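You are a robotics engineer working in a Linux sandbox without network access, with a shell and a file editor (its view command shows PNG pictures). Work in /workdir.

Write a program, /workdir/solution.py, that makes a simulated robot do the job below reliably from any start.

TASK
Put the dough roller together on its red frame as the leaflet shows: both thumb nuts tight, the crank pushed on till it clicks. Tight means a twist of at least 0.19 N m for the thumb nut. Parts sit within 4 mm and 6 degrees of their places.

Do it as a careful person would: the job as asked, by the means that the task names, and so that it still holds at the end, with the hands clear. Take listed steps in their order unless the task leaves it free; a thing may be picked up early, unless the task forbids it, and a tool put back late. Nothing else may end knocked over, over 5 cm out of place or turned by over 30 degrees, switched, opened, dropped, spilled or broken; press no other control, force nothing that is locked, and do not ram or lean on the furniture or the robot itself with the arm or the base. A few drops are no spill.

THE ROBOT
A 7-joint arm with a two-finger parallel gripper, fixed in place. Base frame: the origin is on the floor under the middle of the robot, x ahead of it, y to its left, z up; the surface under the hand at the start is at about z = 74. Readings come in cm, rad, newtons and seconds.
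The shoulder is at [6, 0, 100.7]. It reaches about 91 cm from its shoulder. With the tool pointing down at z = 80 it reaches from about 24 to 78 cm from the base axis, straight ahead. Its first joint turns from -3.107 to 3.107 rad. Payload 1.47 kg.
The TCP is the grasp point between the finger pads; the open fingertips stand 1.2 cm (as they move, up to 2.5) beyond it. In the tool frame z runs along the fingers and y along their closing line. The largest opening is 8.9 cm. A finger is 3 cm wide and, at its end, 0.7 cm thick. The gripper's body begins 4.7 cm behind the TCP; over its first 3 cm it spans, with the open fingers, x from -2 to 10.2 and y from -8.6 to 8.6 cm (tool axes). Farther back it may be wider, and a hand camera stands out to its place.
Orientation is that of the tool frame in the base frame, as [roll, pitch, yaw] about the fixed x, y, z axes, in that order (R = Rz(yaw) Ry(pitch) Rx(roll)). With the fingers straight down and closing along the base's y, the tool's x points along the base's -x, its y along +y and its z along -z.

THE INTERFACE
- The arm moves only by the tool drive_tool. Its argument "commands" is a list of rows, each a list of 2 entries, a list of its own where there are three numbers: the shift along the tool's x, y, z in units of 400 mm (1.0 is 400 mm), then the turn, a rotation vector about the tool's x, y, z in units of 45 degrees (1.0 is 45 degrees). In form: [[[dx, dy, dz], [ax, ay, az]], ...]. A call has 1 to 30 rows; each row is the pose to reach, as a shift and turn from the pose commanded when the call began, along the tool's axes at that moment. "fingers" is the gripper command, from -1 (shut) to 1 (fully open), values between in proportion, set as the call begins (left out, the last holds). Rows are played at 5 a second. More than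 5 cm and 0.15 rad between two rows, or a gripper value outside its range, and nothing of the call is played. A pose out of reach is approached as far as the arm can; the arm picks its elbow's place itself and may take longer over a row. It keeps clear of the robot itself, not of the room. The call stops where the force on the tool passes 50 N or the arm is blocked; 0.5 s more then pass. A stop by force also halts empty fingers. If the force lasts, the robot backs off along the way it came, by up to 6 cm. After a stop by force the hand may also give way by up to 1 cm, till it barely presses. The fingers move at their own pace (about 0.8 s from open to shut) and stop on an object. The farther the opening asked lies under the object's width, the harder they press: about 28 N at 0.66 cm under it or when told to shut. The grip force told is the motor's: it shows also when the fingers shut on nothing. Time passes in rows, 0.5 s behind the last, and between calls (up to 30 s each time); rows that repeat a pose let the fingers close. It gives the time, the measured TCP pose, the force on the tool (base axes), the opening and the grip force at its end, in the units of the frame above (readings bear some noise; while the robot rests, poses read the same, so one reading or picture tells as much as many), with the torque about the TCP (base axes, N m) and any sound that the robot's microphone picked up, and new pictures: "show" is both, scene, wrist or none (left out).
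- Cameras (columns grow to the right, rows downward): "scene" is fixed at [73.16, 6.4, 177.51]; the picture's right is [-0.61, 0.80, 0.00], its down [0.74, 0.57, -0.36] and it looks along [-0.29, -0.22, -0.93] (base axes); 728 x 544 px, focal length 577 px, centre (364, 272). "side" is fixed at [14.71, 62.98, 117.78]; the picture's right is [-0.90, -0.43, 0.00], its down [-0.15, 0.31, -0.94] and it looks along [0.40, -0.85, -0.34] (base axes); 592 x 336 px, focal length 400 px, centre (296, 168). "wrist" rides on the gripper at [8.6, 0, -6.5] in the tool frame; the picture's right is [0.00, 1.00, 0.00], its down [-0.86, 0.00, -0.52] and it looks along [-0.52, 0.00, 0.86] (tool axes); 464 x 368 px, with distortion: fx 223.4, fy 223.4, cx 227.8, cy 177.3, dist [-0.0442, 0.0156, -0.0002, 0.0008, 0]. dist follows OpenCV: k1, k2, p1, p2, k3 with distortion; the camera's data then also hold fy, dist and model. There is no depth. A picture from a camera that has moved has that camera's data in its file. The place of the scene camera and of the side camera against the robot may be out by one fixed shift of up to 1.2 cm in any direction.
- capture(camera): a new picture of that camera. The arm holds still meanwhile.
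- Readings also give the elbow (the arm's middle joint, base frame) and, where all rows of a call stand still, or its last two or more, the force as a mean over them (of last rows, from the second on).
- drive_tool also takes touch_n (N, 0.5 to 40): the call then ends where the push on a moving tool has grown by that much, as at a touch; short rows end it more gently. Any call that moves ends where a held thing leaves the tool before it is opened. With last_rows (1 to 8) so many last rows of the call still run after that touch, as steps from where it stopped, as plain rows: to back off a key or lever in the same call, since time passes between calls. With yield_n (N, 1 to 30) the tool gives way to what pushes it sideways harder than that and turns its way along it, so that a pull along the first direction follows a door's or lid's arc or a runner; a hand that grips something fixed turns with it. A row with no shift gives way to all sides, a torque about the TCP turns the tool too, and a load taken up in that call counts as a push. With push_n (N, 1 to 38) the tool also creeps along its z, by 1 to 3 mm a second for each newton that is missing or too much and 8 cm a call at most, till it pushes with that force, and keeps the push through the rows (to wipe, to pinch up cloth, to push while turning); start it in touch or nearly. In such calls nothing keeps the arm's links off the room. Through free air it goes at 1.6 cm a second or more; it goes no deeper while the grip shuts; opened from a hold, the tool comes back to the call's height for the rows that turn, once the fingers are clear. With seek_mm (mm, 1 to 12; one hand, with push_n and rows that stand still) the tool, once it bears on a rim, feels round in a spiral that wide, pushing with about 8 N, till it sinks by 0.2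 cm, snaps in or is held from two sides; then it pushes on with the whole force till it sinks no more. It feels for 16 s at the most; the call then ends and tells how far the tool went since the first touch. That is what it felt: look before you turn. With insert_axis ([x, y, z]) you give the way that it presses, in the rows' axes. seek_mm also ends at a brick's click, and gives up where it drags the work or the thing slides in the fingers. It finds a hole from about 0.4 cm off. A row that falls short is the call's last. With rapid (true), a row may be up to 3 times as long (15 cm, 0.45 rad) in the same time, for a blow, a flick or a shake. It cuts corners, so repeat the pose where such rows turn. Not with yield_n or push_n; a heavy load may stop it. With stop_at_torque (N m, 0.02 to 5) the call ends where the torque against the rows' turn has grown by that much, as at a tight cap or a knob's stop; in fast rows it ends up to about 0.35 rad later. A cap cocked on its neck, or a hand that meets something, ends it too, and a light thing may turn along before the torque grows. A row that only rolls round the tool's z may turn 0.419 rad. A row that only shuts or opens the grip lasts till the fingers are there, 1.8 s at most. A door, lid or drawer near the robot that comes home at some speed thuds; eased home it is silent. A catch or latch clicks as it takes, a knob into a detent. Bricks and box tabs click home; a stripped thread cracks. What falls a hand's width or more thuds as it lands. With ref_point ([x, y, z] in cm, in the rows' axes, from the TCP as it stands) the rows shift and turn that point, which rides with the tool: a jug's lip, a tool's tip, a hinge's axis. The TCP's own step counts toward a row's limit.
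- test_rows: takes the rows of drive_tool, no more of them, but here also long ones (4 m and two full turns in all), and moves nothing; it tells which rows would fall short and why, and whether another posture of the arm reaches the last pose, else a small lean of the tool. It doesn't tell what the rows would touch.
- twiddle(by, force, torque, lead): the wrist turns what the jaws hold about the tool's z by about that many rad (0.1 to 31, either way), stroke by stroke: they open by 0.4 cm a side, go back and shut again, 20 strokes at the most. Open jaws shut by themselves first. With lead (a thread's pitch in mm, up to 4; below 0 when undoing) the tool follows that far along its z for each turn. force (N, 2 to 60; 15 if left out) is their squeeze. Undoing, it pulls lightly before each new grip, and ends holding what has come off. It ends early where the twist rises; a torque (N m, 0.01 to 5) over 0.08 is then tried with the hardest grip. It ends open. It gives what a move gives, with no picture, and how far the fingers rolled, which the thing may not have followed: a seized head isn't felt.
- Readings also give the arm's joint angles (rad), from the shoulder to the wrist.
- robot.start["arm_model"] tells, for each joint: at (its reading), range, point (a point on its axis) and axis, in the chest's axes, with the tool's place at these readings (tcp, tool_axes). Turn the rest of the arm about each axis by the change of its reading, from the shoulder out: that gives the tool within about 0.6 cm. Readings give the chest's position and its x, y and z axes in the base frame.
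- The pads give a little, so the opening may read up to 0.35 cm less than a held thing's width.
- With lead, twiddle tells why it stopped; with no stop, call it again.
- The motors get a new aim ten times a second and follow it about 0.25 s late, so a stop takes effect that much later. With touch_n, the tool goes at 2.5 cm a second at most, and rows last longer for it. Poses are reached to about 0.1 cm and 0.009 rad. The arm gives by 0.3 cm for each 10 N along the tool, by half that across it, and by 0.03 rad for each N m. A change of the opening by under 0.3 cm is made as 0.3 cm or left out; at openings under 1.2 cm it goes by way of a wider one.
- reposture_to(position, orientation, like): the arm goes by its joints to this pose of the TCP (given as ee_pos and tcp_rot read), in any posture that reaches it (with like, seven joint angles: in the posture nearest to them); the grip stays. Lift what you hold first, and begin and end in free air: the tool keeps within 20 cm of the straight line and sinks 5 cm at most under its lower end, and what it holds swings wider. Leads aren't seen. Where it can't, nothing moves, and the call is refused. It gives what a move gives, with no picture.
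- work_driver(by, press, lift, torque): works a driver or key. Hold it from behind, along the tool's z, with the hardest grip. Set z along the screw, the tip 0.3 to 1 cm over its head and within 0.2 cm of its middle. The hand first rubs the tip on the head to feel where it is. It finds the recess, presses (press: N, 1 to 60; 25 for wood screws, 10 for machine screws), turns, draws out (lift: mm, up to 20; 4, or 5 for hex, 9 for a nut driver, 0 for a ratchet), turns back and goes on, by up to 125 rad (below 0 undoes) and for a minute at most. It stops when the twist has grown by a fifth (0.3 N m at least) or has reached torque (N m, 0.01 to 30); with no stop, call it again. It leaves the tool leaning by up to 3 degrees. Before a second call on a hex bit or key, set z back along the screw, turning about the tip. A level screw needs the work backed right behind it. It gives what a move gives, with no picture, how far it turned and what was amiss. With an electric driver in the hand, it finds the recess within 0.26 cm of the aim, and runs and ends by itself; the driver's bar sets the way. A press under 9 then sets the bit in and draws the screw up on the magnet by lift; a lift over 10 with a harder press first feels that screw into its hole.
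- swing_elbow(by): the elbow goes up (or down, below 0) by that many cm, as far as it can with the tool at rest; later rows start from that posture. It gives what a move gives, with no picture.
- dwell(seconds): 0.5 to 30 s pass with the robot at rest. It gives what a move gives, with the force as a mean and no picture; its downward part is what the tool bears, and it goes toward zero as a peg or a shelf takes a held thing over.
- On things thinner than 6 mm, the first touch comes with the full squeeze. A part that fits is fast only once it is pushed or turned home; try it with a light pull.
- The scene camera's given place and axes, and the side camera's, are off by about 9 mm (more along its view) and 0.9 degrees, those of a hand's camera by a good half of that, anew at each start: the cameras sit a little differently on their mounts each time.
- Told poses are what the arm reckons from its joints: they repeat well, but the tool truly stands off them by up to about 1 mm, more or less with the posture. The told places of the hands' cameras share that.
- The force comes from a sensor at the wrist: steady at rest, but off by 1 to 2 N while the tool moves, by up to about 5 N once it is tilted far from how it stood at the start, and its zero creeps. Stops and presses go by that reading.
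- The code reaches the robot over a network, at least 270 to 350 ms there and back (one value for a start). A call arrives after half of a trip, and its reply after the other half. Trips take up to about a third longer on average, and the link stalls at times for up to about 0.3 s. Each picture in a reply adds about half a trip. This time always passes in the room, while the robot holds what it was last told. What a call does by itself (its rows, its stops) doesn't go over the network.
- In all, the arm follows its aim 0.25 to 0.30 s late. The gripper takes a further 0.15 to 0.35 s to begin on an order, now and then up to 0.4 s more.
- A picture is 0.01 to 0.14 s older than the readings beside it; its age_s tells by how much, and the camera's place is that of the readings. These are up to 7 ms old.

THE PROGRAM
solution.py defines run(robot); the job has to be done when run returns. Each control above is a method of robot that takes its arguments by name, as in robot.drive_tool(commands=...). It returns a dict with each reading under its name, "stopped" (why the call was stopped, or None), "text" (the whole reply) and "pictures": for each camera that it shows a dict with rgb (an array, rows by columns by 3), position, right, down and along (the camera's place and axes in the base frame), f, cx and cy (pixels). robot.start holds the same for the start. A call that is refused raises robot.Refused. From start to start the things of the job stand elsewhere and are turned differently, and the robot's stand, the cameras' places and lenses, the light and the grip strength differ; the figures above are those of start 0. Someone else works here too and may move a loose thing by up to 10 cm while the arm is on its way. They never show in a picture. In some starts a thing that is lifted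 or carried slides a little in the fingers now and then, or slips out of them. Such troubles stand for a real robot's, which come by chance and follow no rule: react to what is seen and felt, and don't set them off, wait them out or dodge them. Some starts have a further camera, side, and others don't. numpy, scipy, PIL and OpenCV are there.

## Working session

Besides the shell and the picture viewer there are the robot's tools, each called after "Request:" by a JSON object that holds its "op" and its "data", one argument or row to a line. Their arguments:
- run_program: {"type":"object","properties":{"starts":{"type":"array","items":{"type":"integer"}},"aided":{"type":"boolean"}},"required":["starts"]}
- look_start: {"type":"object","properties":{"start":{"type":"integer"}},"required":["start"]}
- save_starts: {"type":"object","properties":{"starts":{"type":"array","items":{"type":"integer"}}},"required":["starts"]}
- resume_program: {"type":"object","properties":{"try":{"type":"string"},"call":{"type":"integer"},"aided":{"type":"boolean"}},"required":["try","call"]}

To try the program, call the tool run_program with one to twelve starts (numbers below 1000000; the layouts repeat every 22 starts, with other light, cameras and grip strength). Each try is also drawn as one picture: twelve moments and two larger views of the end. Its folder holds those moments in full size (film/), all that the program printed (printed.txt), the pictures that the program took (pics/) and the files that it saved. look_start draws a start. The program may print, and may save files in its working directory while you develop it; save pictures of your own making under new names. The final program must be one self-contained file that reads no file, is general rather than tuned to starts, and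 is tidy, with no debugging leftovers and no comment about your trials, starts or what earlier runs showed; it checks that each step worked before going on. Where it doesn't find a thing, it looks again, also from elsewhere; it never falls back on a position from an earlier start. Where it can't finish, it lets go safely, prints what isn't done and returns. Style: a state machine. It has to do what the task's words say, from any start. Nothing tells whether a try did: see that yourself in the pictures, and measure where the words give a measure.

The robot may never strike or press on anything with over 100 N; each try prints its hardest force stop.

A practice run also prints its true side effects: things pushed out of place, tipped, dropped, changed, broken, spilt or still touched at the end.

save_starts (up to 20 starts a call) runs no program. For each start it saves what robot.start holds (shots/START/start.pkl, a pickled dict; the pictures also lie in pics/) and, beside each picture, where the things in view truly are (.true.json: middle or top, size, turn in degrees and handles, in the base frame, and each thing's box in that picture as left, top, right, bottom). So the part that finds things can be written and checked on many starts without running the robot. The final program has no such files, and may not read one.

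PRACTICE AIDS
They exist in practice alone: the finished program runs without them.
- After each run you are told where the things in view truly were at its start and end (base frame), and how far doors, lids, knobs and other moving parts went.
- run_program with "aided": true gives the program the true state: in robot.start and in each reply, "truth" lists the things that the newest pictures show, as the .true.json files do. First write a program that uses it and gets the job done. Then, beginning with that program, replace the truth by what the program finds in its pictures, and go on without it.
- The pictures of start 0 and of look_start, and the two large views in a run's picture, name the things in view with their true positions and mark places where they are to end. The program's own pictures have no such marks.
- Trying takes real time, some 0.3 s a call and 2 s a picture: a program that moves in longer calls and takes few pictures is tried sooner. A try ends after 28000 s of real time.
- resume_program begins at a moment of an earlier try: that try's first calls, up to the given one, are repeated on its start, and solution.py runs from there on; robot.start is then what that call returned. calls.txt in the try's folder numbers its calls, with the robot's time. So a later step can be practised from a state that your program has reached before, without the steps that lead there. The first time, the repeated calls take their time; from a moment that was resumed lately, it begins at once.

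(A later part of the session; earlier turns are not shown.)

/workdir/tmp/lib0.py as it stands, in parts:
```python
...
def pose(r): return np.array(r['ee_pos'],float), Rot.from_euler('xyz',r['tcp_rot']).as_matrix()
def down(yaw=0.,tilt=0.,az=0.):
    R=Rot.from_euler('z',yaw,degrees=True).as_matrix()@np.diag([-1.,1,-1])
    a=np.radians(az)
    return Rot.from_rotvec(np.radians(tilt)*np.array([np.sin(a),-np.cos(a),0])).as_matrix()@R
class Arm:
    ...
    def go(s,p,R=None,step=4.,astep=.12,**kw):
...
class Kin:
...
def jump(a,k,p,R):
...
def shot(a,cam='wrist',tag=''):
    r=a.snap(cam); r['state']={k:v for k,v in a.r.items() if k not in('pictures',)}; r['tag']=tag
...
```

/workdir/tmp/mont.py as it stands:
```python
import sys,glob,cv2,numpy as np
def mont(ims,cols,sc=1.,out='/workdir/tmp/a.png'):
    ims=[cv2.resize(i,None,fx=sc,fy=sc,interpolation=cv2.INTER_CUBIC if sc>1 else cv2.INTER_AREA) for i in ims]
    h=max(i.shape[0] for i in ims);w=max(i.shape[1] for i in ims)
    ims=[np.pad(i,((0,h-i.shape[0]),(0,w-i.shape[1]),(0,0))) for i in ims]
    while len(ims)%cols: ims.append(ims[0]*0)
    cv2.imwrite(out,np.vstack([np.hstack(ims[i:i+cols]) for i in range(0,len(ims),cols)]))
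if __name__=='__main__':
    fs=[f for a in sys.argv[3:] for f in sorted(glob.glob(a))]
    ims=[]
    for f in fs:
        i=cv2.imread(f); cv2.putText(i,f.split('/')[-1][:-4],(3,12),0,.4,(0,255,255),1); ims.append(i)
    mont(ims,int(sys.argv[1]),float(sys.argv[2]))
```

View /workdir/tmp/a.png

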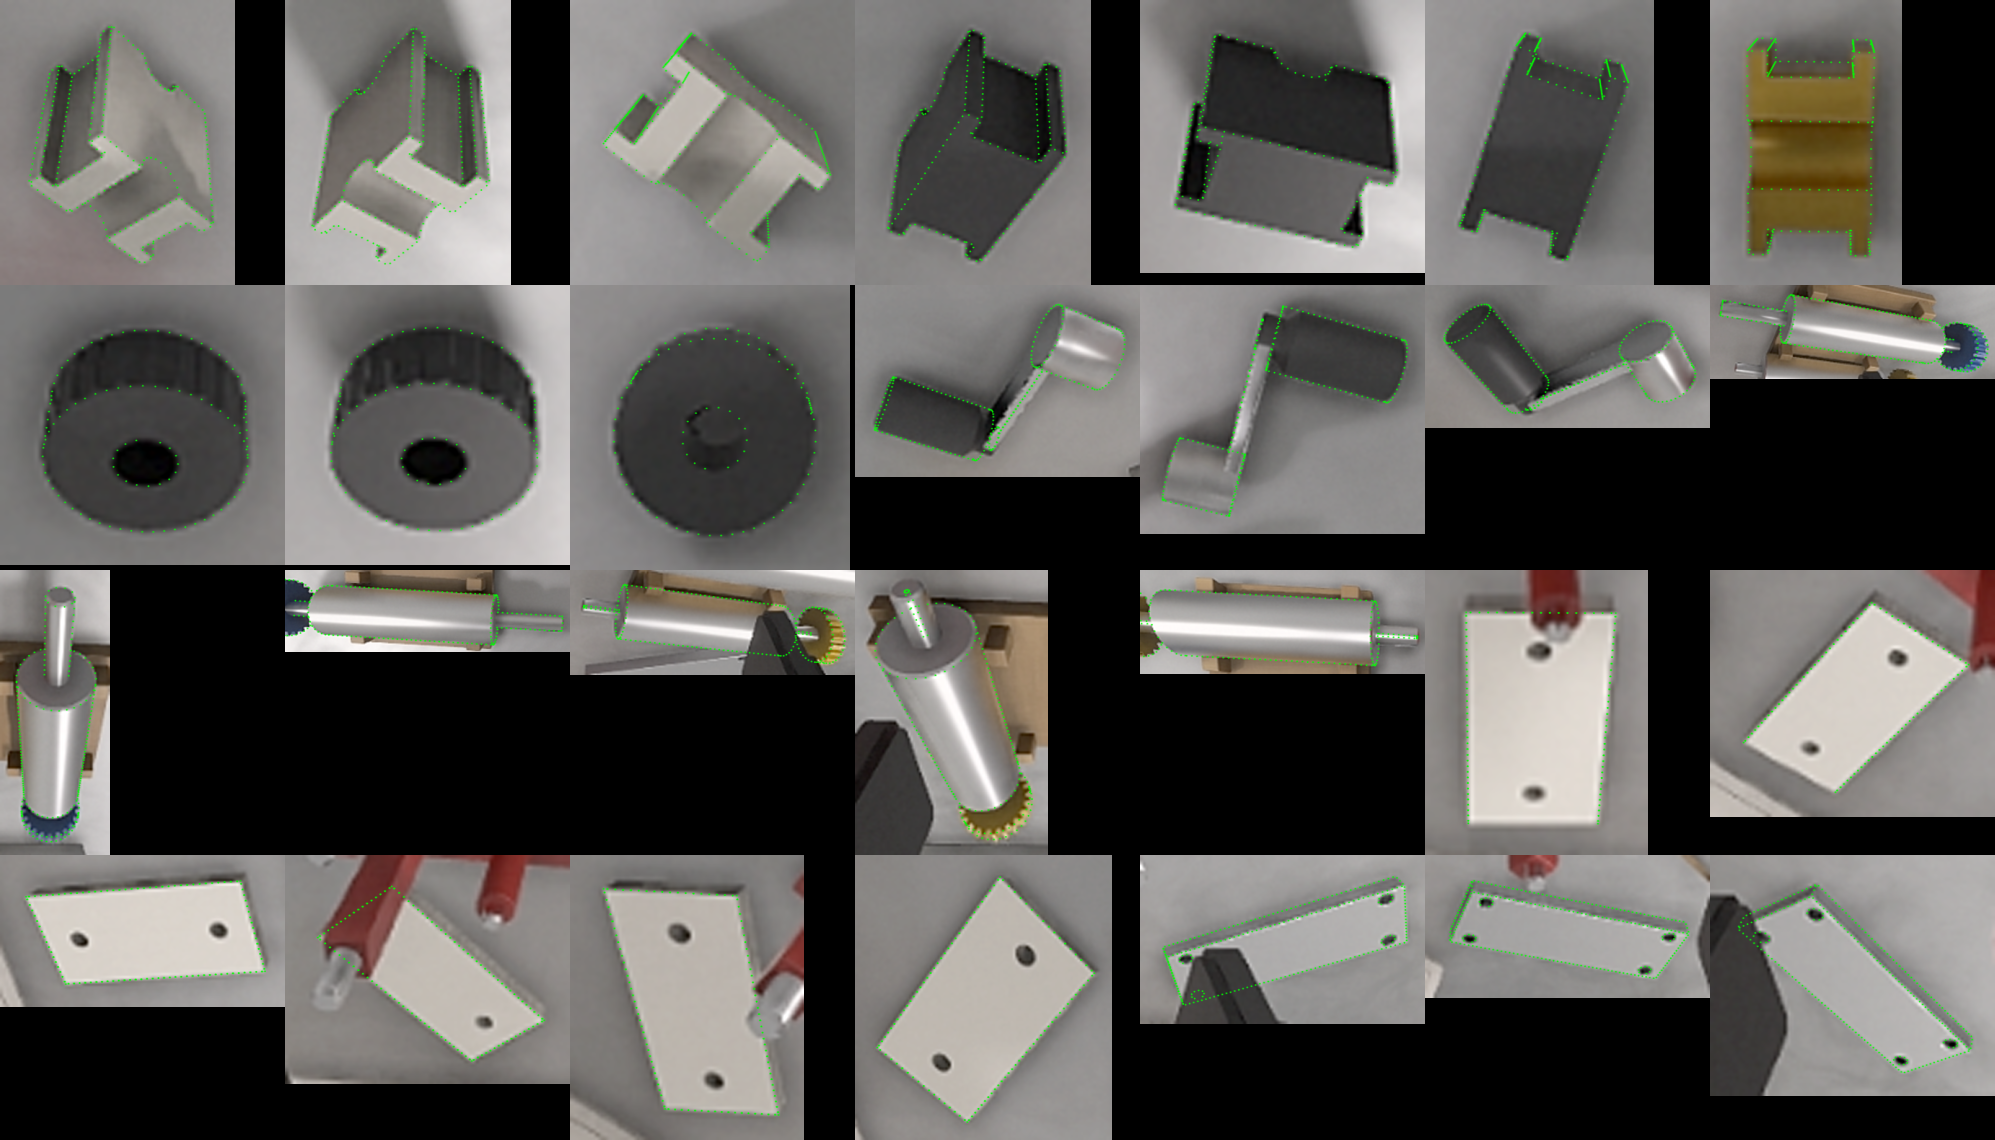

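```bash
cd /workdir; cat tmp/lib0.py > solution.py; cat >> solution.py <<'E'
import time
def rel(a,d,n,hold=0,**kw):
    d=a.R.T@np.array(d,float)
    rows=[[list(d*min(k,n)/n/40),[0,0,0]] for k in range(1,n+1+hold)]
    a.r=a.robot.drive_tool(commands=rows,**kw); return a.r
def brief(r): return {k:r[k] for k in r if k not in('text','pictures','truth','chest position','chest axes','elbow','joint angles','tcp_rot',"joints allow a turn about the tool's z of")}
def sync(a): a.p,_=pose(a.r)
def run(robot):
    t0=time.time()
    a=Arm(robot); k=Kin(robot.start)
    jump(a,k,[40,-18,95],down(180)); a.go([40,-18,78],fingers=-1); print(brief(a.r))
    print('settle',brief(rel(a,[0,0,0],1))); print('settle',brief(rel(a,[0,0,0],3)))
    for n in (30,8):
        print('touch',n,brief(rel(a,[0,0,-2.5],n,touch_n=2)))
        print('zero',brief(rel(a,[0,0,0],3)))
        print('up1.5',brief(rel(a,[0,0,1.5],2,2)))
    for d in (.02,.02,.05,-.03):
        print('small',d,brief(rel(a,[d,d,0],1)))
    sync(a); a.go([40,-18,95]); fx,fy=55.8,-13.29
    for depth in (.6,1.1,1.5,2,2.6,3.2,4,5):
        z=74+12.85-depth+2.45
        a.go([fx-2.6,fy-7.2-3,a.p[2]]); a.go([fx-2.6,fy-7.2-3,z]); a.go([fx-2.6,fy-7.2-2.6,z])
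        r=rel(a,[0,2.4,0],30,touch_n=2); r=rel(a,[0,0,0],3)
        print('depth',depth,'thick',round(fy-7.2-r['ee_pos'][1],2),r['ee_pos'],r['contact_force'],r['torque'])
        rel(a,[0,-1.5,0],2,1); sync(a)
    a.go([fx-2.6,fy-12,95])
    for f in (-1,-.5,.2): 
        a.go(a.p,fingers=f);a.go(a.p);shot(a,tag=str(a.r['opening']))
    pickle.dump(a.log,open('log.pkl','wb'))
    print('real',time.time()-t0)
E
```

```text
(no output)
```

Request:
{"op": "run_program", "data": {
  "starts": [11]
}}

```text
start 11: the program ran to its end; ended at 121 s after 73 calls; force stops 0; side effects: none; picture: runs/008_start11/film.png
truly, at the start (base frame, cm): brass bearing block middle [74.1, -32.8, 74.9], turned -67.0 degrees; brass bearing block middle [58.0, -50.0, 74.9], turned -90.0 degrees; spacer block middle [38.2, -8.4, 75.7], turned 142.0 degrees; spacer block middle [36.3, -31.2, 75.7], turned 157.0 degrees; top block middle [42.3, -34.4, 75.2], turned -108.0 degrees; top block middle [66.7, -43.6, 75.2], turned -12.0 degrees; long-axled roller middle [49.4, 9.0, 76.4], turned -3.0 degrees; short-axled roller middle [56.4, 9.6, 76.4], turned -3.0 degrees; feed board middle [70.5, -9.2, 74.5], turned -175.0 degrees; feed board middle [70.0, -21.1, 74.5], turned 42.0 degrees; top plate middle [69.4, 10.8, 74.5], turned 119.0 degrees; crank middle [63.7, -32.3, 74.9], turned -15.0 degrees; thumb nut middle [53.9, -38.6, 74.7], turned -83.0 degrees; thumb nut middle [66.7, -55.4, 74.7], turned -156.0 degrees
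truly, at the end (base frame, cm): brass bearing block middle [74.1, -32.8, 74.9], turned -67.0 degrees; brass bearing block middle [58.0, -50.0, 74.9], turned -90.0 degrees; spacer block middle [38.2, -8.4, 75.7], turned 142.0 degrees; spacer block middle [36.3, -31.2, 75.7], turned 157.0 degrees; top block middle [42.3, -34.4, 75.2], turned -108.0 degrees; top block middle [66.7, -43.6, 75.2], turned -12.0 degrees; long-axled roller middle [49.4, 9.0, 76.4], turned -3.0 degrees; short-axled roller middle [56.4, 9.6, 76.4], turned -3.0 degrees; feed board middle [70.5, -9.2, 74.5], turned -175.0 degrees; feed board middle [70.0, -21.1, 74.5], turned 42.0 degrees; top plate middle [69.4, 10.8, 74.5], turned 119.0 degrees; crank middle [63.7, -32.3, 74.9], turned -15.0 degrees; thumb nut middle [53.9, -38.6, 74.7], turned -83.0 degrees; thumb nut middle [66.7, -55.4, 74.7], turned -156.0 degrees; leaflet middle [88.2, -13.5, 87.3], turned -90.0 degrees; roller rest middle [53.0, 9.3, 75.0], turned -93.0 degrees
que': [0.04, 0.0, 0.0], 'opening': 0.0, 'grasp_force': 22.9}
up1.5 {'stopped': None, 't': 16.9, 'ee_pos': [40.02, -17.98, 77.92], 'contact_force': [0.1, 0.0, -0.1], 'mean force': [0.07, 0.08, 0.04], 'torque': [0.01, 0.01, 0.0], 'opening': 0.0, 'grasp_force': 22.8}
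touch 8 {'stopped': "stopped in row 7: the force on the tool changed by as much as was asked; the commanded pose now lies on the row's line, as far along as the tool got", 't': 19.1, 'ee_pos': [40.05, -18.02, 76.44], 'contact_force': [-0.2, 0.0, 0.6], 'torque': [0.01, 0.0, 0.0], 'opening': 0.0, 'grasp_force': 22.7, 'stopped in row 7': "the force on the tool changed by as much as was asked; the commanded pose now lies on the row's line, as far along as the tool got"}
zero {'stopped': None, 't': 20.6, 'ee_pos': [40.04, -18.01, 76.44], 'contact_force': [0.2, -0.2, 0.2], 'mean force': [0.14, -0.16, 0.16], 'torque': [0.02, 0.0, 0.0], 'opening': 0.0, 'grasp_force': 22.2}
up1.5 {'stopped': None, 't': 22.3, 'ee_pos': [40.01, -17.96, 77.97], 'contact_force': [0.0, 0.0, 0.0], 'mean force': [-0.09, 0.05, 0.0], 'torque': [-0.02, 0.0, 0.0], 'opening': 0.0, 'grasp_force': 22.2}
small 0.02 {'stopped': None, 't': 23.4, 'ee_pos': [40.0, -17.95, 77.95], 'contact_force': [0.0, 0.0, 0.1], 'torque': [-0.01, 0.0, 0.0], 'opening': 0.0, 'grasp_force': 22.9}
small 0.02 {'stopped': None, 't': 24.5, 'ee_pos': [40.0, -17.95, 77.95], 'contact_force': [0.0, 0.0, -0.1], 'torque': [-0.01, 0.0, 0.0], 'opening': 0.0, 'grasp_force': 22.6}
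small 0.05 {'stopped': None, 't': 25.5, 'ee_pos': [40.08, -17.87, 77.95], 'contact_force': [-0.1, -0.2, -0.2], 'torque': [0.02, -0.02, 0.0], 'opening': 0.0, 'grasp_force': 22.6}
small -0.03 {'stopped': None, 't': 26.7, 'ee_pos': [40.07, -17.88, 77.94], 'contact_force': [0.0, -0.1, -0.2], 'torque': [0.0, -0.01, 0.0], 'opening': 0.0, 'grasp_force': 22.8}
depth 0.6 thick 1.29 [53.16, -21.78, 88.64] [-0.1, -0.5, 0.2] [0.04, -0.04, -0.01]
depth 1.1 thick 1.51 [53.27, -22.0, 88.19] [0.0, -0.4, -0.1] [0.01, -0.02, 0.0]
depth 1.5 thick 1.53 [53.16, -22.02, 87.8] [0.0, -0.3, 0.3] [0.0, -0.03, 0.0]
depth 2 thick 1.5 [53.24, -21.99, 87.3] [-0.1, -0.2, 0.1] [0.0, -0.04, 0.0]
depth 2.6 thick 1.54 [53.17, -22.03, 86.7] [0.1, -0.3, 0.3] [0.02, -0.01, -0.01]
depth 3.2 thick 1.51 [53.19, -22.0, 86.09] [0.0, -0.1, 0.4] [0.0, -0.04, 0.01]
depth 4 thick 2.03 [53.22, -22.52, 85.29] [0.1, -0.1, 0.2] [0.02, -0.02, 0.0]
depth 5 thick 2.8 [53.26, -23.29, 84.56] [-1.4, 0.3, 6.8] [0.19, -0.1, 0.04]
real 217.40055632591248
```

```bash
cd /workdir; cat runs/008_start11/printed.txt | cut -c1-420
```

```text
jump [-0.51 -0.26  0.02  2.37  0.01  1.04 -0.49] [-0.499, -0.267, 0.01, 2.368, 0.005, 1.037, -0.489] 4.2 None
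{'stopped': None, 't': 6.1, 'ee_pos': [40.05, -17.98, 77.97], 'contact_force': [0.3, 0.3, -0.1], 'torque': [-0.05, 0.03, 0.0], 'opening': 0.0, 'grasp_force': 23.1}
settle {'stopped': None, 't': 7.2, 'ee_pos': [40.03, -17.97, 77.99], 'contact_force': [-0.1, -0.1, -0.2], 'mean force': [0.04, -0.07, -0.05], 'torque': [0.01, -0.02, 0.01], 'opening': 0.0, 'grasp_force': 22.1}
settle {'stopped': None, 't': 8.7, 'ee_pos': [40.03, -17.97, 77.99], 'contact_force': [0.2, 0.0, -0.1], 'mean force': [0.05, -0.06, -0.05], 'torque': [0.0, 0.03, 0.01], 'opening': 0.0, 'grasp_force': 23.2}
touch 30 {'stopped': "stopped in row 21: the force on the tool changed by as much as was asked; the commanded pose now lies on the row's line, as far along as the tool got", 't': 13.7, 'ee_pos': [40.03, -17.98, 76.46], 'contact_force': [-0.1, -0.2, 0.4], 'torque': [0.04, 0.0, 0.0], 'opening': 0.0, 'grasp_force': 22.4, 'stopped in row 21': "the force on the tool changed by as much as was asked; the commanded pose now 
zero {'stopped': None, 't': 15.2, 'ee_pos': [40.04, -17.98, 76.46], 'contact_force': [0.0, -0.2, 0.2], 'mean force': [0.0, -0.19, 0.3], 'torque': [0.04, 0.0, 0.0], 'opening': 0.0, 'grasp_force': 22.9}
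up1.5 {'stopped': None, 't': 16.9, 'ee_pos': [40.02, -17.98, 77.92], 'contact_force': [0.1, 0.0, -0.1], 'mean force': [0.07, 0.08, 0.04], 'torque': [0.01, 0.01, 0.0], 'opening': 0.0, 'grasp_force': 22.8}
touch 8 {'stopped': "stopped in row 7: the force on the tool changed by as much as was asked; the commanded pose now lies on the row's line, as far along as the tool got", 't': 19.1, 'ee_pos': [40.05, -18.02, 76.44], 'contact_force': [-0.2, 0.0, 0.6], 'torque': [0.01, 0.0, 0.0], 'opening': 0.0, 'grasp_force': 22.7, 'stopped in row 7': "the force on the tool changed by as much as was asked; the commanded pose now lies
zero {'stopped': None, 't': 20.6, 'ee_pos': [40.04, -18.01, 76.44], 'contact_force': [0.2, -0.2, 0.2], 'mean force': [0.14, -0.16, 0.16], 'torque': [0.02, 0.0, 0.0], 'opening': 0.0, 'grasp_force': 22.2}
up1.5 {'stopped': None, 't': 22.3, 'ee_pos': [40.01, -17.96, 77.97], 'contact_force': [0.0, 0.0, 0.0], 'mean force': [-0.09, 0.05, 0.0], 'torque': [-0.02, 0.0, 0.0], 'opening': 0.0, 'grasp_force': 22.2}
small 0.02 {'stopped': None, 't': 23.4, 'ee_pos': [40.0, -17.95, 77.95], 'contact_force': [0.0, 0.0, 0.1], 'torque': [-0.01, 0.0, 0.0], 'opening': 0.0, 'grasp_force': 22.9}
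small 0.02 {'stopped': None, 't': 24.5, 'ee_pos': [40.0, -17.95, 77.95], 'contact_force': [0.0, 0.0, -0.1], 'torque': [-0.01, 0.0, 0.0], 'opening': 0.0, 'grasp_force': 22.6}
small 0.05 {'stopped': None, 't': 25.5, 'ee_pos': [40.08, -17.87, 77.95], 'contact_force': [-0.1, -0.2, -0.2], 'torque': [0.02, -0.02, 0.0], 'opening': 0.0, 'grasp_force': 22.6}
small -0.03 {'stopped': None, 't': 26.7, 'ee_pos': [40.07, -17.88, 77.94], 'contact_force': [0.0, -0.1, -0.2], 'torque': [0.0, -0.01, 0.0], 'opening': 0.0, 'grasp_force': 22.8}
depth 0.6 thick 1.29 [53.16, -21.78, 88.64] [-0.1, -0.5, 0.2] [0.04, -0.04, -0.01]
depth 1.1 thick 1.51 [53.27, -22.0, 88.19] [0.0, -0.4, -0.1] [0.01, -0.02, 0.0]
depth 1.5 thick 1.53 [53.16, -22.02, 87.8] [0.0, -0.3, 0.3] [0.0, -0.03, 0.0]
depth 2 thick 1.5 [53.24, -21.99, 87.3] [-0.1, -0.2, 0.1] [0.0, -0.04, 0.0]
depth 2.6 thick 1.54 [53.17, -22.03, 86.7] [0.1, -0.3, 0.3] [0.02, -0.01, -0.01]
depth 3.2 thick 1.51 [53.19, -22.0, 86.09] [0.0, -0.1, 0.4] [0.0, -0.04, 0.01]
depth 4 thick 2.03 [53.22, -22.52, 85.29] [0.1, -0.1, 0.2] [0.02, -0.02, 0.0]
depth 5 thick 2.8 [53.26, -23.29, 84.56] [-1.4, 0.3, 6.8] [0.19, -0.1, 0.04]
real 217.40055632591248
```

```bash
cd /workdir; ls src tmp runs; cd runs; for r in 006_start11 007_start11 008_start11; do ls -l --time-style=full-iso $r | head -8; done; cd ..; python3 - <<'E'
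import sys,pickle,cv2,numpy as np
sys.path.insert(0,'tmp')
from mont import mont
L=pickle.load(open('runs/008_start11/log.pkl','rb'))
print([l['tag'] for l in L])
mont([(255*(l['pictures']['wrist']['rgb'][180:,110:340,::-1]/255.)**.5).astype('u1') for l in L],3,2.7)
E
```

```text
runs:
002_start1
004_start0
005_start0
006_start11
007_start11
008_start11

src:
a_geometry.py

tmp:
a.png
b.png
ba.py
c.png
fr.pkl
fr.py
fr2.pkl
fr2.py
kin.py
lay.py
lf.py
lib0.py
mont.py
ov.py
pa.py
sc0.png
sc12.png
sc18.png
sc6.png
st.py
w0.png
w12.png
total 18816
-rw-r--r-- 1 agent agent     2584 1970-01-01 00:00:00.000000000 +0000 calls.txt
drwxr-xr-x 2 agent agent     4096 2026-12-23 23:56:34.705111923 +0000 film
-rw-r--r-- 1 agent agent  1294423 1970-01-01 00:00:00.000000000 +0000 film.png
-rw-r--r-- 1 agent agent 17940730 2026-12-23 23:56:19.061112625 +0000 log.pkl
drwxr-xr-x 2 agent agent     4096 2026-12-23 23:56:16.803669286 +0000 pics
-rw-r--r-- 1 agent agent     3773 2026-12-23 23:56:13.213112888 +0000 printed.txt
-rw-r--r-- 1 agent agent     5568 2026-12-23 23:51:30.557605053 +0000 solution.py
total 17392
-rw-r--r-- 1 agent agent     2738 1970-01-01 00:00:00.000000000 +0000 calls.txt
drwxr-xr-x 2 agent agent     4096 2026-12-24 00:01:40.605098185 +0000 film
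-rw-r--r-- 1 agent agent  1337548 1970-01-01 00:00:00.000000000 +0000 film.png
-rw-r--r-- 1 agent agent 16444100 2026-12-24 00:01:27.749098762 +0000 log.pkl
drwxr-xr-x 2 agent agent     4096 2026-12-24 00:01:25.962974131 +0000 pics
-rw-r--r-- 1 agent agent     3550 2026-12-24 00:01:23.461098955 +0000 printed.txt
-rw-r--r-- 1 agent agent     4840 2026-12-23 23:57:46.260801474 +0000 solution.py
total 2748
-rw-r--r-- 1 agent agent    1531 1970-01-01 00:00:00.000000000 +0000 calls.txt
drwxr-xr-x 2 agent agent    4096 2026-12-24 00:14:31.825063550 +0000 film
-rw-r--r-- 1 agent agent 1242881 1970-01-01 00:00:00.000000000 +0000 film.png
-rw-r--r-- 1 agent agent 1541819 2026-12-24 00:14:17.074909055 +0000 log.pkl
drwxr-xr-x 2 agent agent    4096 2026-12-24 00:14:17.064871599 +0000 pics
-rw-r--r-- 1 agent agent    3805 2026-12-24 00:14:17.074909055 +0000 printed.txt
-rw-r--r-- 1 agent agent    5686 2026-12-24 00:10:38.661509716 +0000 solution.py
['0.0', '2.2', '5.28']
```

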